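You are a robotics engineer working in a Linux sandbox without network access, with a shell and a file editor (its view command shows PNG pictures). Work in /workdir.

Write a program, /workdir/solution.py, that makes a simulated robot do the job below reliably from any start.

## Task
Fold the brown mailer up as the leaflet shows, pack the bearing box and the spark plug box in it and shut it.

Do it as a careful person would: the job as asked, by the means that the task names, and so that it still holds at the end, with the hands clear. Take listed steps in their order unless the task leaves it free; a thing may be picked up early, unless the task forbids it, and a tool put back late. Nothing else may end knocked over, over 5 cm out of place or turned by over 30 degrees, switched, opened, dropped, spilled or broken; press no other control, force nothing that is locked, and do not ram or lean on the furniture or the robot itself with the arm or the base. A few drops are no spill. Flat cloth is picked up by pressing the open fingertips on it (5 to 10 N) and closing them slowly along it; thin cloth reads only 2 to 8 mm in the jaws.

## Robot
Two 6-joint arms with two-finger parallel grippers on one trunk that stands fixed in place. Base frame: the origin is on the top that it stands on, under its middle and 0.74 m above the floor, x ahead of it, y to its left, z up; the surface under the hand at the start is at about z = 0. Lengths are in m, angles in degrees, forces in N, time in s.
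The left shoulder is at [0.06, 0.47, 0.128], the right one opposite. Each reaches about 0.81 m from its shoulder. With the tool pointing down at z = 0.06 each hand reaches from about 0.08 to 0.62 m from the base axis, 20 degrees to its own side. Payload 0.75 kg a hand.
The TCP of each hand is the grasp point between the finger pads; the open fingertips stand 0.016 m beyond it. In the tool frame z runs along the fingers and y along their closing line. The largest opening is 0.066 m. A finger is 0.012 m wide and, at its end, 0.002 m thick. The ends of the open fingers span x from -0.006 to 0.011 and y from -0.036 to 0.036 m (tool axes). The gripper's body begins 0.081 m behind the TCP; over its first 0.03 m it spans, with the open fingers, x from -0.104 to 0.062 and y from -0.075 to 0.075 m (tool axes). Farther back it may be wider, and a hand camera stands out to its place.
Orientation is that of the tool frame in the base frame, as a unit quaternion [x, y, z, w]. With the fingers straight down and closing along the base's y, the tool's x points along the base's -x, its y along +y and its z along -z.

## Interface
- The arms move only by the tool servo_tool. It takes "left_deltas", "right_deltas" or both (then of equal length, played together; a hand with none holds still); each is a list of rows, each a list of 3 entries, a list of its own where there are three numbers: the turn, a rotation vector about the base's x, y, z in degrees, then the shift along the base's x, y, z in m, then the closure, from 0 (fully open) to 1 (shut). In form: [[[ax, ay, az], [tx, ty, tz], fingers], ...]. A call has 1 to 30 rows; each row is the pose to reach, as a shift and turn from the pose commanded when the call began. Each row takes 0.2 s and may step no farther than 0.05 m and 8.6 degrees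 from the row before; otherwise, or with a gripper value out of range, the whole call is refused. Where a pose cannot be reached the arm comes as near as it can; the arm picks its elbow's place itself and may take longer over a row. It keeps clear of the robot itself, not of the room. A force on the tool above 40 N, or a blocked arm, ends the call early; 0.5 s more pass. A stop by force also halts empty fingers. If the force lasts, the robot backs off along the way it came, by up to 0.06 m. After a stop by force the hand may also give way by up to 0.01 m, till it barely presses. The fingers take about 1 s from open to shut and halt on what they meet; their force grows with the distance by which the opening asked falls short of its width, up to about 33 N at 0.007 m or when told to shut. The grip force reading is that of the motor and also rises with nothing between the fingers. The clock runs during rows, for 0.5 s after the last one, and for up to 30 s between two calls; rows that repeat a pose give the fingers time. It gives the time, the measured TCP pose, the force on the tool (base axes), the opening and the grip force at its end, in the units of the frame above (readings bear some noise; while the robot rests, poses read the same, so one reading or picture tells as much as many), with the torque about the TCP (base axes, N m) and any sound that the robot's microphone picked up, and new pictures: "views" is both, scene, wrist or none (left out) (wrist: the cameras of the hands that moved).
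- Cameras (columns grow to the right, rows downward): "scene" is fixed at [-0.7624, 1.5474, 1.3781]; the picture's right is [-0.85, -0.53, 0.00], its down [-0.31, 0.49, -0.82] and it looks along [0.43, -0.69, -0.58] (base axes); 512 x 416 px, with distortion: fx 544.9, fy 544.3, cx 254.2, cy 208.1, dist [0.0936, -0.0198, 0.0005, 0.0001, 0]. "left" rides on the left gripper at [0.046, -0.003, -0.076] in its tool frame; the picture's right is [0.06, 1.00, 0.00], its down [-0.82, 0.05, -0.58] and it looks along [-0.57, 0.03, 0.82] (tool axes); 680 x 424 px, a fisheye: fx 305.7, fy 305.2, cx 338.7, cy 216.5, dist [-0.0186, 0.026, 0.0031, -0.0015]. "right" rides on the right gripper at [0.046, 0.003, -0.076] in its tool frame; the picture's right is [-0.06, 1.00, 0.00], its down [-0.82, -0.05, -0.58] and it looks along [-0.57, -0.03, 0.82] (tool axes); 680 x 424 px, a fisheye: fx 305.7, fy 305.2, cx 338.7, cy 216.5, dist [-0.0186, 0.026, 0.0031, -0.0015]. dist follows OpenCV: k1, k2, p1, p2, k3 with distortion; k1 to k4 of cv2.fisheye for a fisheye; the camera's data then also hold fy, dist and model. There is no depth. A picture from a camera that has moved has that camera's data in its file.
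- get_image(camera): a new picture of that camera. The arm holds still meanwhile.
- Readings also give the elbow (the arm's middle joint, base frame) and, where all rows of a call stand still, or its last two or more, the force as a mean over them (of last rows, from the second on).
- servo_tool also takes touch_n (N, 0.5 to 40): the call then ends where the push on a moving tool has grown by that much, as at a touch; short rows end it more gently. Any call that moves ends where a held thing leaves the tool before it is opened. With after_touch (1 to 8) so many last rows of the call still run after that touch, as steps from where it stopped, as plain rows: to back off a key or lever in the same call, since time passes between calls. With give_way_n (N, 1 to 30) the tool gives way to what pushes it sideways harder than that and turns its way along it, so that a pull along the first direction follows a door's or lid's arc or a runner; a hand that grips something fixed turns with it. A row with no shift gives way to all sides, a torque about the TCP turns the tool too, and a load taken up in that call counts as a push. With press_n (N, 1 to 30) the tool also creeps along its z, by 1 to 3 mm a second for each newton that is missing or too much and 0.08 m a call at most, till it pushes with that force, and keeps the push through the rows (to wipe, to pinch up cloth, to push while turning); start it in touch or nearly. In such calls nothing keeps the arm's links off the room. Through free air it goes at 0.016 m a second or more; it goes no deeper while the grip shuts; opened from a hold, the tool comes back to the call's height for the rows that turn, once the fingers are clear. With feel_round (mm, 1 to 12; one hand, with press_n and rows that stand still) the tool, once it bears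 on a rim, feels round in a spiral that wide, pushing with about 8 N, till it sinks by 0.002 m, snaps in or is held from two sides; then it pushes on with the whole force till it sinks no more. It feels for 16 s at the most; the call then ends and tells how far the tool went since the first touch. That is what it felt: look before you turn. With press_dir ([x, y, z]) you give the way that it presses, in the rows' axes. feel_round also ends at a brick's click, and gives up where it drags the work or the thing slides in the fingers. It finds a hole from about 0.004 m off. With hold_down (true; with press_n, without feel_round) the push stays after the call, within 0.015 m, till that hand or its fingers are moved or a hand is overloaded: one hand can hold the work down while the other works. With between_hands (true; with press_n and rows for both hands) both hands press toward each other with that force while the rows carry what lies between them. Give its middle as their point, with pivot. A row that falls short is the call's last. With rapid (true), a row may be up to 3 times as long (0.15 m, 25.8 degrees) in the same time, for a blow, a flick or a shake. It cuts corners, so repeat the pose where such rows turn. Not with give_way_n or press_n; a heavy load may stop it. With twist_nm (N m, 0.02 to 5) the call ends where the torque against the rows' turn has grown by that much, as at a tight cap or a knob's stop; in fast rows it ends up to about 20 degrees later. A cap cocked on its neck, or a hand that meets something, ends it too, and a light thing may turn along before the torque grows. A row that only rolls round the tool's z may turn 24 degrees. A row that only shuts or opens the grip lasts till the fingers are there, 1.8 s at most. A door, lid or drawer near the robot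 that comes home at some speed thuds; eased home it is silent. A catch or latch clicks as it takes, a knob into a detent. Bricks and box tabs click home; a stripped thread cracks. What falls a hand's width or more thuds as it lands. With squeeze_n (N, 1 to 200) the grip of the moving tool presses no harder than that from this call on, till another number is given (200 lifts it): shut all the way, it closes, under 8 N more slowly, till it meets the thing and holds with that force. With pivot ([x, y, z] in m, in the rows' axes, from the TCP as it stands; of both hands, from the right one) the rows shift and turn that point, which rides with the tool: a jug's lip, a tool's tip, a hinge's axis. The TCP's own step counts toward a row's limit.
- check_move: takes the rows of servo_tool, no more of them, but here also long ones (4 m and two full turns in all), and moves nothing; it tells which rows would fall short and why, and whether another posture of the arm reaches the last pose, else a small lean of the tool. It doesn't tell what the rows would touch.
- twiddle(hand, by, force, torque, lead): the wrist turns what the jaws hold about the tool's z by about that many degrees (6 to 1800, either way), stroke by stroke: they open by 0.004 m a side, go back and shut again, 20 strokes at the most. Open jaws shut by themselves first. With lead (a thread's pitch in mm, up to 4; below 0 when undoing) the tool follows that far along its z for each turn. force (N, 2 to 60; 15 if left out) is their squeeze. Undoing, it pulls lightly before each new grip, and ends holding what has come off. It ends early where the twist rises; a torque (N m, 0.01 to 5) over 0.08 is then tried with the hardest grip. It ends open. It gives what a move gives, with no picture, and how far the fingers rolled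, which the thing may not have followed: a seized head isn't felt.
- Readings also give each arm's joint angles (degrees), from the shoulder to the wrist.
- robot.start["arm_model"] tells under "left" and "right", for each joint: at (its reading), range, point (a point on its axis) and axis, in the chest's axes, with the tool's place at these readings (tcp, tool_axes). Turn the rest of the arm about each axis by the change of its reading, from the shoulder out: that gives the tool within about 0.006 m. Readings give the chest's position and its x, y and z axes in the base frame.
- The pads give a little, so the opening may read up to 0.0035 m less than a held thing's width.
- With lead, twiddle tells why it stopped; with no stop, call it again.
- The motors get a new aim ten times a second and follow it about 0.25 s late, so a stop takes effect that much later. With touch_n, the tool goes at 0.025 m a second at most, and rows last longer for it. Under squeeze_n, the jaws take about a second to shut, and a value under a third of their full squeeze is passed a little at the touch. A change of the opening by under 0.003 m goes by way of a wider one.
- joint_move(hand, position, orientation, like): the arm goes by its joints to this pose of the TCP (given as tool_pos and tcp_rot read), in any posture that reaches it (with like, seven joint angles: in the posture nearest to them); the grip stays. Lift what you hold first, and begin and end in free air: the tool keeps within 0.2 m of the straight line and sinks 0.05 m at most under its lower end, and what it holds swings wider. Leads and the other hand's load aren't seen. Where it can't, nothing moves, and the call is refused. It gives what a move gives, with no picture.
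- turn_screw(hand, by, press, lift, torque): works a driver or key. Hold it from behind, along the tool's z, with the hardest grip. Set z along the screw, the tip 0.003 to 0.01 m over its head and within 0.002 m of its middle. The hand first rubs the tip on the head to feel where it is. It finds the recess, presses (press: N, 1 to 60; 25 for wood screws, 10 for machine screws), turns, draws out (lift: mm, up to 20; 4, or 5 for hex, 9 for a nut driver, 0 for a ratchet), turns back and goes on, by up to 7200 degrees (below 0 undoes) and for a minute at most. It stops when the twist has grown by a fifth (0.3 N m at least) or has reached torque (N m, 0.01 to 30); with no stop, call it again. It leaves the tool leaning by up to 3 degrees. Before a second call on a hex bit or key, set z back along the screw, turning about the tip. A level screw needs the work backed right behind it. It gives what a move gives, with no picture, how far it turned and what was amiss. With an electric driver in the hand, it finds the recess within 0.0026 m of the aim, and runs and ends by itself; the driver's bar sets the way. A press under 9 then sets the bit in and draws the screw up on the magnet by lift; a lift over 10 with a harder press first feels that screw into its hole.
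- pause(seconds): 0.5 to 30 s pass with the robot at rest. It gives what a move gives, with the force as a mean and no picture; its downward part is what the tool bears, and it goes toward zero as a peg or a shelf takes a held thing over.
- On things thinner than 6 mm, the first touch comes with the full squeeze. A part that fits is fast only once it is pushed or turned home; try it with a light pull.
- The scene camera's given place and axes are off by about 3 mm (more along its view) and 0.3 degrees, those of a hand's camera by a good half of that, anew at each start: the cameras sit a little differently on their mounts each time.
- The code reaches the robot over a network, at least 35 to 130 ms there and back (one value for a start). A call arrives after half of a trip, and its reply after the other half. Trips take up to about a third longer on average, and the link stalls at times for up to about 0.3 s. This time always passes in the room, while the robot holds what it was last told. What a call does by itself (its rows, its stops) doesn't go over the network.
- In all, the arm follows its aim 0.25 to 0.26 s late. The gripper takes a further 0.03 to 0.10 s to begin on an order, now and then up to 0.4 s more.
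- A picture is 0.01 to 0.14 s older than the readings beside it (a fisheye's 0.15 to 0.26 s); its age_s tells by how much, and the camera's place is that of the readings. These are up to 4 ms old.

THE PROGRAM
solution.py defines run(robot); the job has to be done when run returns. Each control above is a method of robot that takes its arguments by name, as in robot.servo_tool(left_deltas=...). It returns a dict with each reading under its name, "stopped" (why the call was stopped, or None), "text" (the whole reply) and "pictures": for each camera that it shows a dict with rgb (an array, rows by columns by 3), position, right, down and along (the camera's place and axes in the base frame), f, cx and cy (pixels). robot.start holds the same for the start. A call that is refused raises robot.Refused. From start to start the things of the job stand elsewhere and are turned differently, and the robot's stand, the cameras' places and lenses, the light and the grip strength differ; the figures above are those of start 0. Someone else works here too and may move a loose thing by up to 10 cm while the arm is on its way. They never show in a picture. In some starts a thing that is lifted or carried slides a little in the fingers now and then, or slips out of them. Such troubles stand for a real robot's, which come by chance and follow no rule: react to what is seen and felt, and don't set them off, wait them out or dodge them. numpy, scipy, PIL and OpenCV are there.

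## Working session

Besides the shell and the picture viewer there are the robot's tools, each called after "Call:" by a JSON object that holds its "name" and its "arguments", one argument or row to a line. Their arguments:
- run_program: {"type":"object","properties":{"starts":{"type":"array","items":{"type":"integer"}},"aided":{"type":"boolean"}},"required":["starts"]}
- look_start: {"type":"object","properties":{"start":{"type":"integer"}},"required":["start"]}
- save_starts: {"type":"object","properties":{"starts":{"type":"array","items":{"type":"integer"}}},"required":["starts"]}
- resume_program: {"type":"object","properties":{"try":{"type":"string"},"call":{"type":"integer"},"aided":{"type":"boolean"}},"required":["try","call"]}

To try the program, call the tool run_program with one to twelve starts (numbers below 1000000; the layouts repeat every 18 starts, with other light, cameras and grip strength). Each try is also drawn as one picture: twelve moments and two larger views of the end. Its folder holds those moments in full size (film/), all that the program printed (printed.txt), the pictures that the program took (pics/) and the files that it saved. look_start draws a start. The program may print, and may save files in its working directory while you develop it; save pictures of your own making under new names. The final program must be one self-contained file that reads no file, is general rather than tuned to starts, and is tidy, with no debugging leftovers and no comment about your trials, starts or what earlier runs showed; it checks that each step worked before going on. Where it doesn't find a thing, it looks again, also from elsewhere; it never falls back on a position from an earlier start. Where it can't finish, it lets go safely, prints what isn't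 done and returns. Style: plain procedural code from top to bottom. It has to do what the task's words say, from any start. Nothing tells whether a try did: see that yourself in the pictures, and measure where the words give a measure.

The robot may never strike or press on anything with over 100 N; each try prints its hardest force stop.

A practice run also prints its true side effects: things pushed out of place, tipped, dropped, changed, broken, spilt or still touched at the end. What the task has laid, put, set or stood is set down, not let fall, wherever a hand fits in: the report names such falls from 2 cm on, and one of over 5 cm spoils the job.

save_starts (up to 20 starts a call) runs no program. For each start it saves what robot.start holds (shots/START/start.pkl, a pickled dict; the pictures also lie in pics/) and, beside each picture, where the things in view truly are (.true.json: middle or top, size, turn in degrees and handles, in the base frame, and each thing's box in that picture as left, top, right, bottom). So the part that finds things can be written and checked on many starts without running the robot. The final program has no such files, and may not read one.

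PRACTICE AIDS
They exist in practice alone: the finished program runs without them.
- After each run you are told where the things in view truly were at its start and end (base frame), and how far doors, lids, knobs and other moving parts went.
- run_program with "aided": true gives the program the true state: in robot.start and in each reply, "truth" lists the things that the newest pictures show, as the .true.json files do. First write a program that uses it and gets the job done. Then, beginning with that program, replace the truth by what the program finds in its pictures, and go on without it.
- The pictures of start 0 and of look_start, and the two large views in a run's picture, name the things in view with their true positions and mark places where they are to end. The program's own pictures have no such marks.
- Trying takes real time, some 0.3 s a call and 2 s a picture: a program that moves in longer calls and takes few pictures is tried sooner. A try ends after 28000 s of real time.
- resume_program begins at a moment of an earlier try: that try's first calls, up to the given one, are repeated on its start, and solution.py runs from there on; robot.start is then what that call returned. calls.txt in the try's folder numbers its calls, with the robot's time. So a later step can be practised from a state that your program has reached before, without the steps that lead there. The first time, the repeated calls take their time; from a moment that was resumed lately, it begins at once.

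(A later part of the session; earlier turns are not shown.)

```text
truly, parts that move: brown mailer left front ear turns from 90 (shut) to 0 (open) degrees: -0 at the start, -27.9 to 0.7 on the way, -10.1 at the end; brown mailer left inner wall turns from 90 (shut) to 0 (open) degrees: 0 at the start, 0 to 0.7 on the way, 0.7 at the end; brown mailer left wall top turns from 90 (shut) to 0 (open) degrees: 0 at the start, -0.5 to 0.6 on the way, 0.6 at the end; brown mailer left outer wall turns from 90 (shut) to 0 (open) degrees: -0 at the start, -0.7 to 0.6 on the way, 0.4 at the end; brown mailer front wall turns from 90 (shut) to 0 (open) degrees: 0 at the start, 0 to 146.9 on the way, 87 at the end; brown mailer right front ear turns from 90 (shut) to 0 (open) degrees: -0 at the start, -27.9 to 0.1 on the way, -13.4 at the end; brown mailer left back ear turns from 90 (shut) to 0 (open) degrees: 0 at the start, -0.1 to 0.3 on the way, 0.2 at the end; brown mailer right outer wall turns from 90 (shut) to 0 (open) degrees: -0 at the start, -0.2 to 11.8 on the way, -0 at the end
fold the back wall: stopped in row 4 (left hand): the force on the tool passed its limit at 40 N (the readings are from after the stop); the commanded pose is now the measured one
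fold the back wall: stopped in row 8 (left hand): the force on the tool passed its limit at 40 N (the readings are from after the stop); the commanded pose is now the measured one
fold the back wall: stopped in row 10 (left hand): the force on the tool passed its limit at 40 N (the readings are from after the stop); the commanded pose is now the measured one
fold the back wall: the blank lies where the hands cannot move it
Stopped: could not fold the back wall. Not done: folding the mailer up, packing the bearing box, packing the spark plug box, shutting the lid.

start 99: the program ran to its end; ended at 1354 s after 526 calls; force stops 0; side effects: none; picture: runs/101_start99/film.png
truly, at the start (base frame, m): brown mailer middle [0.174, -0.046, 0.002], turned -61.0 degrees; bearing box middle [0.195, -0.375, 0.009], turned 102.0 degrees; brown mailer inside top [0.178, -0.044, 0.003], turned -61.0 degrees; spark plug box middle [0.26, 0.358, 0.011], turned -71.0 degrees; brown mailer left lid wing middle [0.276, 0.131, 0.002], turned to 0.0 degrees (shut 90.0, open 0.0); brown mailer tuck flap middle [0.399, 0.079, 0.002], turned to -0.0 degrees (shut 90.0, open 0.0); brown mailer lid middle [0.327, 0.039, 0.002], turned to -0.0 degrees (shut 90.0, open 0.0); brown mailer left back ear middle [0.194, 0.096, 0.002], turned to 0.0 degrees (shut 90.0, open 0.0); brown mailer back wall middle [0.251, -0.003, 0.002], turned to -0.0 degrees (shut 90.0, open 0.0); brown mailer right inner wall middle [0.268, -0.216, 0.002], turned to 0.0 degrees (shut 90.0, open 0.0); brown mailer right lid wing middle [0.378, -0.053, 0.002], turned to 0.0 degrees (shut 90.0, open 0.0); brown mailer right wall top middle [0.252, -0.186, 0.002], turned to 0.0 degrees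 (shut 90.0, open 0.0); mailer leaflet middle [0.575, -0.063, 0.133], turned -98.0 degrees; brown mailer right back ear middle [0.306, -0.105, 0.002], turned to 0.0 degrees (shut 90.0, open 0.0); brown mailer left outer wall middle [0.114, 0.063, 0.002], turned to -0.0 degrees (shut 90.0, open 0.0); brown mailer right outer wall middle [0.235, -0.155, 0.002], turned to -0.0 degrees (shut 90.0, open 0.0)
truly, at the end (base frame, m): brown mailer left wall top middle [0.25, 0.099, 0.065], turned to 81.1 degrees (shut 90.0, open 0.0); brown mailer right wall top middle [0.249, -0.081, 0.065], turned to 84.5 degrees (shut 90.0, open 0.0); brown mailer left outer wall middle [0.25, 0.102, 0.033], turned to 89.6 degrees (shut 90.0, open 0.0); brown mailer left lid wing middle [0.252, 0.09, 0.039], turned to 91.6 degrees (shut 90.0, open 0.0); brown mailer left inner wall middle [0.25, 0.095, 0.035], turned to 98.1 degrees (shut 90.0, open 0.0); brown mailer right outer wall middle [0.249, -0.085, 0.033], turned to 89.6 degrees (shut 90.0, open 0.0); brown mailer right lid wing middle [0.25, -0.072, 0.039], turned to 93.1 degrees (shut 90.0, open 0.0); brown mailer right inner wall middle [0.249, -0.078, 0.034], turned to 94.8 degrees (shut 90.0, open 0.0); brown mailer lid middle [0.25, 0.009, 0.062], turned to 91.8 degrees (shut 90.0, open 0.0); brown mailer front wall middle [0.192, 0.009, 0.033], turned to 89.1 degrees (shut 90.0, open 0.0); brown mailer tuck flap middle [0.196, 0.009, 0.032], turned to 87.7 degrees (shut 90.0, open 0.0); brown mailer back wall middle [0.306, 0.008, 0.033], turned to 90.5 degrees (shut 90.0, open 0.0); mailer leaflet middle [0.575, -0.063, 0.133], turned -98.0 degrees
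truly, parts that move: brown mailer left lid wing turns from 90 (shut) to 0 (open) degrees: 0 at the start, -1.1 to 162.2 on the way, 91.6 at the end; brown mailer tuck flap turns from 90 (shut) to 0 (open) degrees: -0 at the start, -0 to 122.1 on the way, 87.7 at the end; brown mailer lid turns from 90 (shut) to 0 (open) degrees: -0 at the start, -12.4 to 91.9 on the way, 91.8 at the end; brown mailer left back ear turns from 90 (shut) to 0 (open) degrees: 0 at the start, -21.4 to 147.2 on the way, 89.5 at the end; brown mailer back wall turns from 90 (shut) to 0 (open) degrees: -0 at the start, -0 to 145.5 on the way, 90.5 at the end; brown mailer right inner wall turns from 90 (shut) to 0 (open) degrees: 0 at the start, 0 to 101.7 on the way, 94.8 at the end; brown mailer right lid wing turns from 90 (shut) to 0 (open) degrees: 0 at the start, 0 to 160.8 on the way, 93.1 at the end; brown mailer right wall top turns from 90 (shut) to 0 (open) degrees: 0 at the start, -0.4 to 98.2 on the way, 84.5 at the end
The mailer is folded, packed and shut.

start 100: the program ran to its end; ended at 1416 s after 545 calls; force stops 0; side effects: none; picture: runs/101_start100/film.png
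truly, at the start (base frame, m): brown mailer middle [0.207, 0.04, 0.002], turned 102.0 degrees; bearing box middle [-0.002, 0.295, 0.009], turned 48.0 degrees; brown mailer inside top [0.203, 0.039, 0.003], turned 102.0 degrees; spark plug box middle [0.027, -0.297, 0.011], turned 36.0 degrees; brown mailer right front ear middle [0.267, 0.17, 0.002], turned to -0.0 degrees (shut 90.0, open 0.0); brown mailer left front ear middle [0.316, -0.054, 0.002], turned to -0.0 degrees (shut 90.0, open 0.0); brown mailer left outer wall middle [0.234, -0.082, 0.002], turned to -0.0 degrees (shut 90.0, open 0.0); brown mailer left wall top middle [0.241, -0.117, 0.002], turned to 0.0 degrees (shut 90.0, open 0.0); brown mailer left inner wall middle [0.249, -0.15, 0.002], turned to 0.0 degrees (shut 90.0, open 0.0); brown mailer front wall middle [0.293, 0.058, 0.002], turned to 0.0 degrees (shut 90.0, open 0.0); brown mailer right inner wall middle [0.165, 0.229, 0.002], turned to 0.0 degrees (shut 90.0, open 0.0); brown mailer right wall top middle [0.173, 0.196, 0.002], turned to 0.0 degrees (shut 90.0, open 0.0); brown mailer left back ear middle [0.147, -0.091, 0.002], turned to 0.0 degrees (shut 90.0, open 0.0); brown mailer right outer wall middle [0.18, 0.162, 0.002], turned to -0.0 degrees (shut 90.0, open 0.0); brown mailer back wall middle [0.121, 0.021, 0.002], turned to -0.0 degrees (shut 90.0, open 0.0); brown mailer left lid wing middle [0.059, -0.101, 0.002], turned to 0.0 degrees (shut 90.0, open 0.0)
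truly, at the end (base frame, m): brown mailer left wall top middle [0.263, 0.099, 0.065], turned to 83.6 degrees (shut 90.0, open 0.0); brown mailer right wall top middle [0.258, -0.081, 0.065], turned to 84.8 degrees (shut 90.0, open 0.0); brown mailer left outer wall middle [0.263, 0.102, 0.033], turned to 89.6 degrees (shut 90.0, open 0.0); brown mailer left lid wing middle [0.263, 0.089, 0.039], turned to 93.1 degrees (shut 90.0, open 0.0); brown mailer left inner wall middle [0.263, 0.095, 0.034], turned to 95.7 degrees (shut 90.0, open 0.0); brown mailer right outer wall middle [0.258, -0.085, 0.033], turned to 89.6 degrees (shut 90.0, open 0.0); brown mailer right lid wing middle [0.259, -0.072, 0.039], turned to 92.1 degrees (shut 90.0, open 0.0); brown mailer right inner wall middle [0.258, -0.078, 0.034], turned to 94.5 degrees (shut 90.0, open 0.0); brown mailer lid middle [0.261, 0.009, 0.062], turned to 91.2 degrees (shut 90.0, open 0.0); brown mailer front wall middle [0.203, 0.01, 0.033], turned to 89.1 degrees (shut 90.0, open 0.0); brown mailer tuck flap middle [0.206, 0.01, 0.032], turned to 88.4 degrees (shut 90.0, open 0.0); brown mailer back wall middle [0.316, 0.007, 0.033], turned to 91.2 degrees (shut 90.0, open 0.0)
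truly, parts that move: brown mailer right front ear turns from 90 (shut) to 0 (open) degrees: -0 at the start, -27.8 to 153.8 on the way, 89.5 at the end; brown mailer left front ear turns from 90 (shut) to 0 (open) degrees: -0 at the start, -27.8 to 150.3 on the way, 89.5 at the end; brown mailer left outer wall turns from 90 (shut) to 0 (open) degrees: -0 at the start, -0.4 to 90.5 on the way, 89.6 at the end; brown mailer left wall top turns from 90 (shut) to 0 (open) degrees: 0 at the start, -0.5 to 97.6 on the way, 83.6 at the end; brown mailer left inner wall turns from 90 (shut) to 0 (open) degrees: 0 at the start, 0 to 99.4 on the way, 95.7 at the end; brown mailer front wall turns from 90 (shut) to 0 (open) degrees: 0 at the start, 0 to 146.4 on the way, 89.1 at the end; brown mailer right inner wall turns from 90 (shut) to 0 (open) degrees: 0 at the start, 0 to 103.5 on the way, 94.5 at the end; brown mailer right wall top turns from 90 (shut) to 0 (open) degrees: 0 at the start, -0.3 to 98.1 on the way, 84.8 at the end
The mailer is folded, packed and shut.

start 101: the program ran to its end; ended at 1499 s after 571 calls; force stops 0; side effects: none; picture: runs/101_start101/film.png
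truly, at the start (base frame, m): brown mailer middle [0.195, 0.028, 0.002], turned 83.0 degrees; bearing box middle [0.089, 0.263, 0.009], turned 71.0 degrees; brown mailer inside top [0.191, 0.028, 0.003], turned 83.0 degrees; spark plug box middle [0.094, -0.316, 0.011], turned 31.0 degrees; brown mailer left front ear middle [0.266, -0.097, 0.002], turned to -0.0 degrees (shut 90.0, open 0.0); brown mailer right front ear middle [0.295, 0.131, 0.002], turned to -0.0 degrees (shut 90.0, open 0.0); brown mailer front wall middle [0.282, 0.017, 0.002], turned to 0.0 degrees (shut 90.0, open 0.0); brown mailer right inner wall middle [0.219, 0.221, 0.002], turned to 0.0 degrees (shut 90.0, open 0.0); brown mailer right wall top middle [0.215, 0.187, 0.002], turned to 0.0 degrees (shut 90.0, open 0.0); brown mailer left outer wall middle [0.179, -0.096, 0.002], turned to -0.0 degrees (shut 90.0, open 0.0); brown mailer right outer wall middle [0.211, 0.152, 0.002], turned to -0.0 degrees (shut 90.0, open 0.0); brown mailer left wall top middle [0.175, -0.131, 0.002], turned to 0.0 degrees (shut 90.0, open 0.0); brown mailer left inner wall middle [0.17, -0.165, 0.002], turned to 0.0 degrees (shut 90.0, open 0.0); brown mailer left back ear middle [0.095, -0.075, 0.002], turned to 0.0 degrees (shut 90.0, open 0.0); brown mailer back wall middle [0.108, 0.039, 0.002], turned to -0.0 degrees (shut 90.0, open 0.0); brown mailer right lid wing middle [0.035, 0.154, 0.002], turned to 0.0 degrees (shut 90.0, open 0.0)
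truly, at the end (base frame, m): brown mailer left wall top middle [0.248, 0.106, 0.065], turned to 80.8 degrees (shut 90.0, open 0.0); brown mailer right wall top middle [0.251, -0.074, 0.065], turned to 80.8 degrees (shut 90.0, open 0.0); brown mailer left outer wall middle [0.248, 0.109, 0.033], turned to 89.6 degrees (shut 90.0, open 0.0); brown mailer left lid wing middle [0.25, 0.096, 0.039], turned to 95.0 degrees (shut 90.0, open 0.0); brown mailer left inner wall middle [0.248, 0.102, 0.035], turned to 98.5 degrees (shut 90.0, open 0.0); brown mailer right outer wall middle [0.251, -0.078, 0.033], turned to 89.6 degrees (shut 90.0, open 0.0); brown mailer right inner wall middle [0.251, -0.071, 0.035], turned to 98.5 degrees (shut 90.0, open 0.0); brown mailer right lid wing middle [0.252, -0.064, 0.039], turned to 94.6 degrees (shut 90.0, open 0.0); brown mailer lid middle [0.25, 0.016, 0.062], turned to 91.7 degrees (shut 90.0, open 0.0); brown mailer front wall middle [0.193, 0.015, 0.033], turned to 89.1 degrees (shut 90.0, open 0.0); brown mailer tuck flap middle [0.196, 0.015, 0.032], turned to 87.8 degrees (shut 90.0, open 0.0); brown mailer back wall middle [0.306, 0.017, 0.033], turned to 90.6 degrees (shut 90.0, open 0.0)
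truly, parts that move: brown mailer left front ear turns from 90 (shut) to 0 (open) degrees: -0 at the start, -30.8 to 150.7 on the way, 89.5 at the end; brown mailer right front ear turns from 90 (shut) to 0 (open) degrees: -0 at the start, -30.8 to 150.5 on the way, 89.5 at the end; brown mailer front wall turns from 90 (shut) to 0 (open) degrees: 0 at the start, 0 to 147.7 on the way, 89.1 at the end; brown mailer right inner wall turns from 90 (shut) to 0 (open) degrees: 0 at the start, 0 to 107.1 on the way, 98.5 at the end; brown mailer right wall top turns from 90 (shut) to 0 (open) degrees: 0 at the start, -0.3 to 90.8 on the way, 80.8 at the end; brown mailer left outer wall turns from 90 (shut) to 0 (open) degrees: -0 at the start, -0.2 to 90.5 on the way, 89.6 at the end; brown mailer right outer wall turns from 90 (shut) to 0 (open) degrees: -0 at the start, -0.1 to 90.4 on the way, 89.6 at the end; brown mailer left wall top turns from 90 (shut) to 0 (open) degrees: 0 at the start, -0.6 to 93.2 on the way, 80.8 at the end
The mailer is folded, packed and shut.

start 102: the program ran to its end; ended at 1372 s after 518 calls; force stops 0; side effects: none; picture: runs/101_start102/film.png
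truly, at the start (base frame, m): brown mailer middle [0.183, 0.089, 0.002], turned -106.0 degrees; bearing box middle [0.219, -0.258, 0.009], turned 106.0 degrees; brown mailer inside top [0.187, 0.088, 0.003], turned -106.0 degrees; spark plug box middle [0.281, 0.385, 0.011], turned -164.0 degrees; brown mailer back wall middle [0.268, 0.065, 0.002], turned to -0.0 degrees (shut 90.0, open 0.0); brown mailer lid middle [0.351, 0.04, 0.002], turned to -0.0 degrees (shut 90.0, open 0.0); brown mailer right back ear middle [0.234, -0.045, 0.002], turned to 0.0 degrees (shut 90.0, open 0.0); brown mailer right lid wing middle [0.322, -0.061, 0.002], turned to 0.0 degrees (shut 90.0, open 0.0); brown mailer tuck flap middle [0.43, 0.017, 0.002], turned to -0.0 degrees (shut 90.0, open 0.0); brown mailer right outer wall middle [0.148, -0.031, 0.002], turned to -0.0 degrees (shut 90.0, open 0.0); brown mailer left lid wing middle [0.38, 0.141, 0.002], turned to 0.0 degrees (shut 90.0, open 0.0); brown mailer right wall top middle [0.139, -0.064, 0.002], turned to 0.0 degrees (shut 90.0, open 0.0); brown mailer left back ear middle [0.298, 0.175, 0.002], turned to 0.0 degrees (shut 90.0, open 0.0); brown mailer right inner wall middle [0.129, -0.097, 0.002], turned to 0.0 degrees (shut 90.0, open 0.0); brown mailer left outer wall middle [0.218, 0.209, 0.002], turned to -0.0 degrees (shut 90.0, open 0.0); mailer leaflet middle [0.564, -0.034, 0.133], turned -97.0 degrees
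truly, at the end (base frame, m): brown mailer left wall top middle [0.249, 0.101, 0.065], turned to 82.4 degrees (shut 90.0, open 0.0); brown mailer right wall top middle [0.247, -0.079, 0.065], turned to 81.3 degrees (shut 90.0, open 0.0); brown mailer left outer wall middle [0.249, 0.105, 0.033], turned to 89.6 degrees (shut 90.0, open 0.0); brown mailer left lid wing middle [0.251, 0.091, 0.039], turned to 94.6 degrees (shut 90.0, open 0.0); brown mailer left inner wall middle [0.249, 0.098, 0.034], turned to 96.9 degrees (shut 90.0, open 0.0); brown mailer right outer wall middle [0.247, -0.082, 0.033], turned to 89.6 degrees (shut 90.0, open 0.0); brown mailer right lid wing middle [0.249, -0.069, 0.039], turned to 93.3 degrees (shut 90.0, open 0.0); brown mailer right inner wall middle [0.247, -0.075, 0.035], turned to 98.0 degrees (shut 90.0, open 0.0); brown mailer lid middle [0.25, 0.011, 0.062], turned to 92.2 degrees (shut 90.0, open 0.0); brown mailer front wall middle [0.191, 0.012, 0.033], turned to 89.1 degrees (shut 90.0, open 0.0); brown mailer tuck flap middle [0.195, 0.012, 0.032], turned to 87.2 degrees (shut 90.0, open 0.0); brown mailer back wall middle [0.305, 0.011, 0.033], turned to 90.1 degrees (shut 90.0, open 0.0); mailer leaflet middle [0.564, -0.034, 0.133], turned -97.0 degrees
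truly, parts that move: brown mailer back wall turns from 90 (shut) to 0 (open) degrees: -0 at the start, -0 to 145.9 on the way, 90.1 at the end; brown mailer lid turns from 90 (shut) to 0 (open) degrees: -0 at the start, -12.9 to 92.4 on the way, 92.2 at the end; brown mailer right back ear turns from 90 (shut) to 0 (open) degrees: 0 at the start, -22.4 to 149.2 on the way, 89.5 at the end; brown mailer right lid wing turns from 90 (shut) to 0 (open) degrees: 0 at the start, 0 to 160.2 on the way, 93.3 at the end; brown mailer tuck flap turns from 90 (shut) to 0 (open) degrees: -0 at the start, -0 to 121.2 on the way, 87.2 at the end; brown mailer right outer wall turns from 90 (shut) to 0 (open) degrees: -0 at the start, -0.1 to 90.5 on the way, 89.6 at the end; brown mailer left lid wing turns from 90 (shut) to 0 (open) degrees: 0 at the start, -0.5 to 163.2 on the way, 94.6 at the end; brown mailer right wall top turns from 90 (shut) to 0 (open) degrees: 0 at the start, -0.4 to 98.3 on the way, 81.3 at the end
The mailer is folded, packed and shut.

start 103: the program ran to its end; ended at 1430 s after 537 calls; force stops 0; side effects: none; picture: runs/101_start103/film.png
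truly, at the start (base frame, m): brown mailer middle [0.187, 0.027, 0.002], turned 99.0 degrees; bearing box middle [-0.002, 0.311, 0.009], turned -130.0 degrees; brown mailer inside top [0.183, 0.026, 0.003], turned 99.0 degrees; spark plug box middle [0.234, -0.288, 0.011], turned 40.0 degrees; brown mailer left front ear middle [0.291, -0.073, 0.002], turned to -0.0 degrees (shut 90.0, open 0.0); brown mailer left outer wall middle [0.208, -0.097, 0.002], turned to -0.0 degrees (shut 90.0, open 0.0); brown mailer left wall top middle [0.213, -0.131, 0.002], turned to 0.0 degrees (shut 90.0, open 0.0); brown mailer front wall middle [0.274, 0.041, 0.002], turned to 0.0 degrees (shut 90.0, open 0.0); brown mailer left inner wall middle [0.219, -0.165, 0.002], turned to 0.0 degrees (shut 90.0, open 0.0); brown mailer right front ear middle [0.254, 0.154, 0.002], turned to -0.0 degrees (shut 90.0, open 0.0); brown mailer right outer wall middle [0.167, 0.15, 0.002], turned to -0.0 degrees (shut 90.0, open 0.0); brown mailer right wall top middle [0.161, 0.184, 0.002], turned to 0.0 degrees (shut 90.0, open 0.0); brown mailer right inner wall middle [0.156, 0.218, 0.002], turned to 0.0 degrees (shut 90.0, open 0.0); brown mailer left back ear middle [0.12, -0.101, 0.002], turned to 0.0 degrees (shut 90.0, open 0.0); brown mailer back wall middle [0.1, 0.012, 0.002], turned to -0.0 degrees (shut 90.0, open 0.0); brown mailer right back ear middle [0.083, 0.126, 0.002], turned to 0.0 degrees (shut 90.0, open 0.0)
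truly, at the end (base frame, m): brown mailer left wall top middle [0.257, 0.095, 0.065], turned to 82.0 degrees (shut 90.0, open 0.0); brown mailer right wall top middle [0.258, -0.085, 0.065], turned to 84.9 degrees (shut 90.0, open 0.0); brown mailer left outer wall middle [0.257, 0.098, 0.033], turned to 89.6 degrees (shut 90.0, open 0.0); brown mailer left lid wing middle [0.259, 0.085, 0.039], turned to 94.2 degrees (shut 90.0, open 0.0); brown mailer left inner wall middle [0.257, 0.091, 0.034], turned to 97.2 degrees (shut 90.0, open 0.0); brown mailer right outer wall middle [0.258, -0.089, 0.033], turned to 89.6 degrees (shut 90.0, open 0.0); brown mailer right lid wing middle [0.259, -0.077, 0.039], turned to 91.5 degrees (shut 90.0, open 0.0); brown mailer right inner wall middle [0.257, -0.082, 0.034], turned to 94.5 degrees (shut 90.0, open 0.0); brown mailer lid middle [0.258, 0.005, 0.062], turned to 91.9 degrees (shut 90.0, open 0.0); brown mailer front wall middle [0.2, 0.005, 0.033], turned to 89.1 degrees (shut 90.0, open 0.0); brown mailer tuck flap middle [0.204, 0.005, 0.032], turned to 87.6 degrees (shut 90.0, open 0.0); brown mailer back wall middle [0.313, 0.005, 0.033], turned to 90.4 degrees (shut 90.0, open 0.0)
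truly, parts that move: brown mailer left front ear turns from 90 (shut) to 0 (open) degrees: -0 at the start, -25.1 to 155.7 on the way, 89.5 at the end; brown mailer left outer wall turns from 90 (shut) to 0 (open) degrees: -0 at the start, -0.1 to 90.5 on the way, 89.6 at the end; brown mailer left wall top turns from 90 (shut) to 0 (open) degrees: 0 at the start, -0.6 to 97.9 on the way, 82 at the end; brown mailer front wall turns from 90 (shut) to 0 (open) degrees: 0 at the start, 0 to 145.5 on the way, 89.1 at the end; brown mailer left inner wall turns from 90 (shut) to 0 (open) degrees: 0 at the start, 0 to 104.1 on the way, 97.2 at the end; brown mailer right front ear turns from 90 (shut) to 0 (open) degrees: -0 at the start, -25.1 to 156.1 on the way, 89.5 at the end; brown mailer right outer wall turns from 90 (shut) to 0 (open) degrees: -0 at the start, -0.1 to 90.5 on the way, 89.6 at the end; brown mailer right wall top turns from 90 (shut) to 0 (open) degrees: 0 at the start, -0.5 to 98.3 on the way, 84.9 at the end
The mailer is folded, packed and shut.

start 104: the program ran to its end; ended at 1447 s after 551 calls; force stops 0; side effects: none; picture: runs/101_start104/film.png
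truly, at the start (base frame, m): brown mailer middle [0.189, 0.072, 0.002], turned 112.0 degrees; bearing box middle [0.281, 0.27, 0.009], turned 163.0 degrees; brown mailer inside top [0.186, 0.07, 0.003], turned 112.0 degrees; spark plug box middle [0.013, -0.234, 0.011], turned 80.0 degrees; brown mailer left front ear middle [0.312, -0.003, 0.002], turned to -0.0 degrees (shut 90.0, open 0.0); brown mailer left wall top middle [0.249, -0.077, 0.002], turned to 0.0 degrees (shut 90.0, open 0.0); brown mailer left inner wall middle [0.261, -0.109, 0.002], turned to 0.0 degrees (shut 90.0, open 0.0); brown mailer left outer wall middle [0.236, -0.044, 0.002], turned to -0.0 degrees (shut 90.0, open 0.0); brown mailer front wall middle [0.271, 0.104, 0.002], turned to 0.0 degrees (shut 90.0, open 0.0); brown mailer left back ear middle [0.151, -0.067, 0.002], turned to 0.0 degrees (shut 90.0, open 0.0); brown mailer back wall middle [0.107, 0.039, 0.002], turned to -0.0 degrees (shut 90.0, open 0.0); brown mailer right front ear middle [0.227, 0.211, 0.002], turned to -0.0 degrees (shut 90.0, open 0.0); brown mailer left lid wing middle [0.066, -0.091, 0.002], turned to 0.0 degrees (shut 90.0, open 0.0); brown mailer right outer wall middle [0.143, 0.188, 0.002], turned to -0.0 degrees (shut 90.0, open 0.0); brown mailer right wall top middle [0.13, 0.22, 0.002], turned to 0.0 degrees (shut 90.0, open 0.0); brown mailer right inner wall middle [0.117, 0.252, 0.002], turned to 0.0 degrees (shut 90.0, open 0.0)
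truly, at the end (base frame, m): brown mailer left wall top middle [0.256, 0.09, 0.065], turned to 82.3 degrees (shut 90.0, open 0.0); brown mailer right wall top middle [0.256, -0.09, 0.065], turned to 81.9 degrees (shut 90.0, open 0.0); brown mailer left outer wall middle [0.256, 0.093, 0.033], turned to 89.6 degrees (shut 90.0, open 0.0); brown mailer left lid wing middle [0.257, 0.081, 0.039], turned to 92.8 degrees (shut 90.0, open 0.0); brown mailer left inner wall middle [0.256, 0.086, 0.034], turned to 97.0 degrees (shut 90.0, open 0.0); brown mailer right outer wall middle [0.256, -0.094, 0.033], turned to 89.6 degrees (shut 90.0, open 0.0); brown mailer right lid wing middle [0.257, -0.081, 0.039], turned to 93.0 degrees (shut 90.0, open 0.0); brown mailer right inner wall middle [0.256, -0.087, 0.035], turned to 97.4 degrees (shut 90.0, open 0.0); brown mailer lid middle [0.256, 0.0, 0.062], turned to 91.1 degrees (shut 90.0, open 0.0); brown mailer front wall middle [0.199, 0.0, 0.033], turned to 89.1 degrees (shut 90.0, open 0.0); brown mailer tuck flap middle [0.202, 0.0, 0.032], turned to 88.5 degrees (shut 90.0, open 0.0); brown mailer back wall middle [0.312, 0.0, 0.033], turned to 91.2 degrees (shut 90.0, open 0.0)
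truly, parts that move: brown mailer left front ear turns from 90 (shut) to 0 (open) degrees: -0 at the start, -27.9 to 152.3 on the way, 89.5 at the end; brown mailer left wall top turns from 90 (shut) to 0 (open) degrees: 0 at the start, -0.6 to 98 on the way, 82.3 at the end; brown mailer left inner wall turns from 90 (shut) to 0 (open) degrees: 0 at the start, 0 to 98.9 on the way, 97 at the end; brown mailer left outer wall turns from 90 (shut) to 0 (open) degrees: -0 at the start, -0.1 to 90.5 on the way, 89.6 at the end; brown mailer front wall turns from 90 (shut) to 0 (open) degrees: 0 at the start, 0 to 146.8 on the way, 89.1 at the end; brown mailer left back ear turns from 90 (shut) to 0 (open) degrees: 0 at the start, -22.1 to 149.2 on the way, 89.5 at the end; brown mailer back wall turns from 90 (shut) to 0 (open) degrees: -0 at the start, -0 to 145.8 on the way, 91.2 at the end; brown mailer right front ear turns from 90 (shut) to 0 (open) degrees: -0 at the start, -27.9 to 153.3 on the way, 89.5 at the end
The mailer is folded, packed and shut.

start 105: the program ran to its end; ended at 1490 s after 569 calls; force stops 0; side effects: none; picture: runs/101_start105/film.png
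truly, at the start (base frame, m): brown mailer middle [0.22, 0.018, 0.002], turned 106.0 degrees; bearing box middle [0.118, 0.352, 0.009], turned -128.0 degrees; brown mailer inside top [0.216, 0.017, 0.003], turned 106.0 degrees; spark plug box middle [0.094, -0.311, 0.011], turned -117.0 degrees; brown mailer left front ear middle [0.335, -0.068, 0.002], turned to -0.0 degrees (shut 90.0, open 0.0); brown mailer left wall top middle [0.264, -0.135, 0.002], turned to 0.0 degrees (shut 90.0, open 0.0); brown mailer left inner wall middle [0.273, -0.168, 0.002], turned to 0.0 degrees (shut 90.0, open 0.0); brown mailer left outer wall middle [0.254, -0.102, 0.002], turned to -0.0 degrees (shut 90.0, open 0.0); brown mailer left back ear middle [0.168, -0.116, 0.002], turned to 0.0 degrees (shut 90.0, open 0.0); brown mailer front wall middle [0.304, 0.042, 0.002], turned to 0.0 degrees (shut 90.0, open 0.0); brown mailer right front ear middle [0.272, 0.153, 0.002], turned to -0.0 degrees (shut 90.0, open 0.0); brown mailer back wall middle [0.135, -0.006, 0.002], turned to -0.0 degrees (shut 90.0, open 0.0); brown mailer right outer wall middle [0.186, 0.139, 0.002], turned to -0.0 degrees (shut 90.0, open 0.0); brown mailer right wall top middle [0.176, 0.172, 0.002], turned to 0.0 degrees (shut 90.0, open 0.0); brown mailer left lid wing middle [0.081, -0.131, 0.002], turned to 0.0 degrees (shut 90.0, open 0.0); brown mailer right inner wall middle [0.167, 0.205, 0.002], turned to 0.0 degrees (shut 90.0, open 0.0)
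truly, at the end (base frame, m): brown mailer left wall top middle [0.251, 0.096, 0.065], turned to 81.4 degrees (shut 90.0, open 0.0); brown mailer right wall top middle [0.256, -0.085, 0.065], turned to 79.0 degrees (shut 90.0, open 0.0); brown mailer left outer wall middle [0.251, 0.099, 0.033], turned to 89.6 degrees (shut 90.0, open 0.0); brown mailer left lid wing middle [0.254, 0.086, 0.039], turned to 93.5 degrees (shut 90.0, open 0.0); brown mailer left inner wall middle [0.251, 0.092, 0.035], turned to 97.9 degrees (shut 90.0, open 0.0); brown mailer right outer wall middle [0.256, -0.088, 0.033], turned to 89.7 degrees (shut 90.0, open 0.0); brown mailer right lid wing middle [0.258, -0.075, 0.039], turned to 93.2 degrees (shut 90.0, open 0.0); brown mailer right inner wall middle [0.256, -0.081, 0.035], turned to 100.2 degrees (shut 90.0, open 0.0); brown mailer lid middle [0.255, 0.005, 0.062], turned to 92.3 degrees (shut 90.0, open 0.0); brown mailer front wall middle [0.197, 0.004, 0.033], turned to 89.1 degrees (shut 90.0, open 0.0); brown mailer tuck flap middle [0.2, 0.004, 0.032], turned to 87.2 degrees (shut 90.0, open 0.0); brown mailer back wall middle [0.31, 0.007, 0.033], turned to 90.0 degrees (shut 90.0, open 0.0); mailer leaflet middle [-0.23, 0.062, 0.133], turned 96.0 degrees
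truly, parts that move: brown mailer left front ear turns from 90 (shut) to 0 (open) degrees: -0 at the start, -27.9 to 153.8 on the way, 89.5 at the end; brown mailer left wall top turns from 90 (shut) to 0 (open) degrees: 0 at the start, -0.6 to 92.6 on the way, 81.4 at the end; brown mailer left inner wall turns from 90 (shut) to 0 (open) degrees: 0 at the start, 0 to 103.5 on the way, 97.9 at the end; brown mailer left outer wall turns from 90 (shut) to 0 (open) degrees: -0 at the start, -0.1 to 90.5 on the way, 89.6 at the end; brown mailer left back ear turns from 90 (shut) to 0 (open) degrees: 0 at the start, -22.8 to 151.7 on the way, 89.5 at the end; brown mailer front wall turns from 90 (shut) to 0 (open) degrees: 0 at the start, 0 to 146.5 on the way, 89.1 at the end; brown mailer right front ear turns from 90 (shut) to 0 (open) degrees: -0 at the start, -27.9 to 153.6 on the way, 89.5 at the end; brown mailer back wall turns from 90 (shut) to 0 (open) degrees: -0 at the start, -0 to 146 on the way, 90 at the end
pack the spark plug box: stopped in row 10 (right hand): the held thing left the tool; the commanded pose is now the measured one
The mailer is folded, packed and shut.

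start 106: the program ran to its end; ended at 1447 s after 530 calls; force stops 0; side effects: none; picture: runs/101_start106/film.png
truly, at the start (base frame, m): brown mailer middle [0.153, 0.102, 0.002], turned 79.0 degrees; bearing box middle [0.246, 0.348, 0.009], turned -15.0 degrees; brown mailer inside top [0.149, 0.103, 0.003], turned 79.0 degrees; spark plug box middle [0.095, -0.255, 0.011], turned -93.0 degrees; brown mailer left front ear middle [0.216, -0.027, 0.002], turned to -0.0 degrees (shut 90.0, open 0.0); brown mailer front wall middle [0.239, 0.085, 0.002], turned to 0.0 degrees (shut 90.0, open 0.0); brown mailer left outer wall middle [0.129, -0.02, 0.002], turned to -0.0 degrees (shut 90.0, open 0.0); brown mailer left wall top middle [0.122, -0.055, 0.002], turned to 0.0 degrees (shut 90.0, open 0.0); brown mailer left inner wall middle [0.116, -0.088, 0.002], turned to 0.0 degrees (shut 90.0, open 0.0); brown mailer right front ear middle [0.26, 0.198, 0.002], turned to -0.0 degrees (shut 90.0, open 0.0); brown mailer right inner wall middle [0.19, 0.293, 0.002], turned to 0.0 degrees (shut 90.0, open 0.0); brown mailer right wall top middle [0.184, 0.259, 0.002], turned to 0.0 degrees (shut 90.0, open 0.0); brown mailer left back ear middle [0.046, 0.006, 0.002], turned to 0.0 degrees (shut 90.0, open 0.0); brown mailer right outer wall middle [0.177, 0.225, 0.002], turned to -0.0 degrees (shut 90.0, open 0.0); brown mailer back wall middle [0.066, 0.119, 0.002], turned to -0.0 degrees (shut 90.0, open 0.0); brown mailer right back ear middle [0.09, 0.232, 0.002], turned to 0.0 degrees (shut 90.0, open 0.0)
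truly, at the end (base frame, m): brown mailer left wall top middle [0.257, 0.101, 0.065], turned to 85.0 degrees (shut 90.0, open 0.0); brown mailer right wall top middle [0.256, -0.08, 0.065], turned to 83.0 degrees (shut 90.0, open 0.0); brown mailer left outer wall middle [0.257, 0.104, 0.033], turned to 89.6 degrees (shut 90.0, open 0.0); brown mailer left lid wing middle [0.259, 0.091, 0.039], turned to 92.8 degrees (shut 90.0, open 0.0); brown mailer left inner wall middle [0.257, 0.097, 0.034], turned to 94.3 degrees (shut 90.0, open 0.0); brown mailer right outer wall middle [0.256, -0.083, 0.033], turned to 89.6 degrees (shut 90.0, open 0.0); brown mailer right lid wing middle [0.258, -0.07, 0.039], turned to 93.5 degrees (shut 90.0, open 0.0); brown mailer right inner wall middle [0.256, -0.076, 0.034], turned to 96.3 degrees (shut 90.0, open 0.0); brown mailer lid middle [0.258, 0.011, 0.062], turned to 92.1 degrees (shut 90.0, open 0.0); brown mailer front wall middle [0.2, 0.011, 0.033], turned to 89.1 degrees (shut 90.0, open 0.0); brown mailer tuck flap middle [0.203, 0.011, 0.032], turned to 87.4 degrees (shut 90.0, open 0.0); brown mailer back wall middle [0.313, 0.01, 0.033], turned to 90.2 degrees (shut 90.0, open 0.0)
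truly, parts that move: brown mailer left front ear turns from 90 (shut) to 0 (open) degrees: -0 at the start, -26.2 to 150 on the way, 89.5 at the end; brown mailer front wall turns from 90 (shut) to 0 (open) degrees: 0 at the start, 0 to 145.9 on the way, 89.1 at the end; brown mailer left outer wall turns from 90 (shut) to 0 (open) degrees: -0 at the start, -0.1 to 90.4 on the way, 89.6 at the end; brown mailer left wall top turns from 90 (shut) to 0 (open) degrees: 0 at the start, -0.5 to 98.1 on the way, 85 at the end; brown mailer left inner wall turns from 90 (shut) to 0 (open) degrees: 0 at the start, 0 to 99.1 on the way, 94.3 at the end; brown mailer right front ear turns from 90 (shut) to 0 (open) degrees: -0 at the start, -26.2 to 151.5 on the way, 89.5 at the end; brown mailer right inner wall turns from 90 (shut) to 0 (open) degrees: 0 at the start, 0 to 105.1 on the way, 96.3 at the end; brown mailer right wall top turns from 90 (shut) to 0 (open) degrees: 0 at the start, -0.3 to 98.2 on the way, 83 at the end
The mailer is folded, packed and shut.

start 107: the program ran to its end; ended at 1395 s after 537 calls; force stops 0; side effects: none; picture: runs/101_start107/film.png
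truly, at the start (base frame, m): brown mailer middle [0.15, -0.007, 0.002], turned -106.0 degrees; bearing box middle [0.041, -0.313, 0.009], turned -63.0 degrees; brown mailer inside top [0.154, -0.008, 0.003], turned -106.0 degrees; spark plug box middle [0.116, 0.295, 0.011], turned 37.0 degrees; brown mailer right lid wing middle [0.29, -0.155, 0.002], turned to 0.0 degrees (shut 90.0, open 0.0); brown mailer tuck flap middle [0.398, -0.076, 0.002], turned to -0.0 degrees (shut 90.0, open 0.0); brown mailer left lid wing middle [0.346, 0.048, 0.002], turned to 0.0 degrees (shut 90.0, open 0.0); brown mailer lid middle [0.318, -0.054, 0.002], turned to -0.0 degrees (shut 90.0, open 0.0); brown mailer left back ear middle [0.264, 0.081, 0.002], turned to 0.0 degrees (shut 90.0, open 0.0); brown mailer right back ear middle [0.203, -0.141, 0.002], turned to 0.0 degrees (shut 90.0, open 0.0); brown mailer left wall top middle [0.193, 0.147, 0.002], turned to 0.0 degrees (shut 90.0, open 0.0); brown mailer left outer wall middle [0.183, 0.113, 0.002], turned to -0.0 degrees (shut 90.0, open 0.0); brown mailer left inner wall middle [0.202, 0.18, 0.002], turned to 0.0 degrees (shut 90.0, open 0.0); mailer leaflet middle [0.555, 0.0, 0.133], turned -84.0 degrees; brown mailer back wall middle [0.235, -0.031, 0.002], turned to -0.0 degrees (shut 90.0, open 0.0); brown mailer right outer wall middle [0.116, -0.128, 0.002], turned to -0.0 degrees (shut 90.0, open 0.0)
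truly, at the end (base frame, m): brown mailer left wall top middle [0.246, 0.105, 0.065], turned to 83.0 degrees (shut 90.0, open 0.0); brown mailer right wall top middle [0.247, -0.075, 0.065], turned to 84.8 degrees (shut 90.0, open 0.0); brown mailer left outer wall middle [0.246, 0.108, 0.033], turned to 89.6 degrees (shut 90.0, open 0.0); brown mailer left lid wing middle [0.247, 0.096, 0.039], turned to 93.3 degrees (shut 90.0, open 0.0); brown mailer left inner wall middle [0.246, 0.101, 0.034], turned to 96.3 degrees (shut 90.0, open 0.0); brown mailer right outer wall middle [0.247, -0.079, 0.033], turned to 89.6 degrees (shut 90.0, open 0.0); brown mailer right lid wing middle [0.249, -0.065, 0.039], turned to 94.3 degrees (shut 90.0, open 0.0); brown mailer right inner wall middle [0.247, -0.072, 0.034], turned to 94.5 degrees (shut 90.0, open 0.0); brown mailer lid middle [0.247, 0.015, 0.062], turned to 91.6 degrees (shut 90.0, open 0.0); brown mailer front wall middle [0.19, 0.014, 0.033], turned to 89.1 degrees (shut 90.0, open 0.0); brown mailer tuck flap middle [0.193, 0.014, 0.032], turned to 87.9 degrees (shut 90.0, open 0.0); brown mailer back wall middle [0.303, 0.015, 0.033], turned to 90.7 degrees (shut 90.0, open 0.0); mailer leaflet middle [0.556, 0.0, 0.133], turned -84.0 degrees
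truly, parts that move: brown mailer right lid wing turns from 90 (shut) to 0 (open) degrees: 0 at the start, 0 to 160.2 on the way, 94.3 at the end; brown mailer tuck flap turns from 90 (shut) to 0 (open) degrees: -0 at the start, -0.7 to 120.6 on the way, 87.9 at the end; brown mailer left lid wing turns from 90 (shut) to 0 (open) degrees: 0 at the start, -1 to 160.6 on the way, 93.3 at the end; brown mailer lid turns from 90 (shut) to 0 (open) degrees: -0 at the start, -12.8 to 91.8 on the way, 91.6 at the end; brown mailer left back ear turns from 90 (shut) to 0 (open) degrees: 0 at the start, -23.6 to 150.7 on the way, 89.5 at the end; brown mailer right back ear turns from 90 (shut) to 0 (open) degrees: 0 at the start, -23.6 to 152 on the way, 89.5 at the end; brown mailer left wall top turns from 90 (shut) to 0 (open) degrees: 0 at the start, -0.5 to 98 on the way, 83 at the end; brown mailer left outer wall turns from 90 (shut) to 0 (open) degrees: -0 at the start, -0.1 to 90.5 on the way, 89.6 at the end
The mailer is folded, packed and shut.
```

```bash
cd /workdir && cp solution.py old/solution_101.py && mkdir -p old/s101 && cp src/*.py old/s101/ && ls runs/101_start98 runs/101_start98/film && cat runs/101_start98/printed.txt && sed -n 150,270p runs/101_start98/calls.txt | cut -c1-220
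```

```text
runs/101_start98:
calls.txt
film
film.png
pics
printed.txt
solution.py

runs/101_start98/film:
00_0s.png
01_31s.png
02_66s.png
03_90s.png
04_117s.png
05_153s.png
06_210s.png
07_267s.png
08_335s.png
09_431s.png
10_575s.png
11_686s.png
fold the back wall: stopped in row 4 (left hand): the force on the tool passed its limit at 40 N (the readings are from after the stop); the commanded pose is now the measured one
fold the back wall: stopped in row 8 (left hand): the force on the tool passed its limit at 40 N (the readings are from after the stop); the commanded pose is now the measured one
fold the back wall: stopped in row 10 (left hand): the force on the tool passed its limit at 40 N (the readings are from after the stop); the commanded pose is now the measured one
fold the back wall: the blank lies where the hands cannot move it
Stopped: could not fold the back wall. Not done: folding the mailer up, packing the bearing box, packing the spark plug box, shutting the lid.
150 362.5 s servo_tool
151 364.2 s servo_tool
152 365.8 s servo_tool
153 371.7 s servo_tool
154 371.8 s get_image
155 372.0 s get_image
156 378.2 s servo_tool
157 383.8 s servo_tool
158 385.8 s servo_tool
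159 387.3 s servo_tool
160 391.5 s servo_tool
161 393.9 s servo_tool
162 396.5 s servo_tool
163 398.9 s servo_tool
164 402.6 s servo_tool
165 405.5 s servo_tool
166 407.8 s servo_tool
167 409.0 s servo_tool
168 410.3 s servo_tool
169 413.3 s servo_tool
170 418.6 s servo_tool
171 431.2 s pause
172 433.8 s servo_tool
173 435.5 s servo_tool
174 438.2 s servo_tool
175 440.2 s servo_tool
176 446.2 s servo_tool
177 451.8 s servo_tool
178 451.9 s get_image
179 452.0 s get_image
180 458.5 s servo_tool
181 460.5 s servo_tool
182 462.3 s servo_tool
183 464.6 s servo_tool
184 466.2 s servo_tool
185 467.9 s servo_tool
186 473.9 s servo_tool
187 474.1 s get_image
188 474.2 s get_image
189 478.7 s servo_tool
190 481.2 s servo_tool
191 484.3 s servo_tool
192 490.4 s servo_tool
193 492.4 s servo_tool
194 498.5 s servo_tool
195 504.3 s servo_tool
196 516.9 s pause
197 520.4 s servo_tool
198 522.0 s servo_tool
199 527.5 s servo_tool
200 530.1 s servo_tool
201 532.1 s servo_tool
202 538.2 s servo_tool
203 538.3 s get_image
204 538.5 s get_image
205 543.4 s servo_tool
206 545.6 s servo_tool
207 546.8 s servo_tool
208 549.8 s servo_tool
209 555.9 s servo_tool
210 557.9 s servo_tool
211 563.4 s servo_tool
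212 565.5 s servo_tool
213 567.8 s servo_tool
214 569.2 s servo_tool
215 571.0 s servo_tool
216 574.0 s servo_tool
217 575.5 s servo_tool
218 577.3 s servo_tool
219 580.3 s servo_tool
220 586.0 s servo_tool
221 586.1 s get_image
222 586.3 s get_image
223 593.9 s servo_tool
224 595.9 s servo_tool
225 597.5 s servo_tool
226 600.6 s servo_tool
227 602.2 s servo_tool
228 604.0 s servo_tool
229 610.0 s servo_tool
230 610.1 s get_image
231 610.2 s get_image
232 614.6 s servo_tool
233 616.8 s servo_tool
234 618.0 s servo_tool
235 619.5 s servo_tool
236 622.6 s servo_tool
237 628.6 s servo_tool
238 630.9 s servo_tool
239 636.4 s servo_tool
240 639.0 s servo_tool
241 641.2 s servo_tool
242 642.6 s servo_tool
243 644.5 s servo_tool
244 647.5 s servo_tool
245 649.0 s servo_tool
246 650.8 s servo_tool
247 653.9 s servo_tool
248 659.8 s servo_tool
249 659.9 s get_image
250 660.0 s get_image
251 662.8 s servo_tool
252 664.6 s servo_tool
253 666.7 s servo_tool
254 668.1 s servo_tool
255 669.9 s servo_tool
256 671.9 s servo_tool
257 674.0 s servo_tool
258 674.1 s get_image
259 674.2 s get_image
260 677.1 s servo_tool
261 678.9 s servo_tool
262 681.0 s servo_tool
263 682.4 s servo_tool
264 684.2 s servo_tool
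265 686.2 s servo_tool
```

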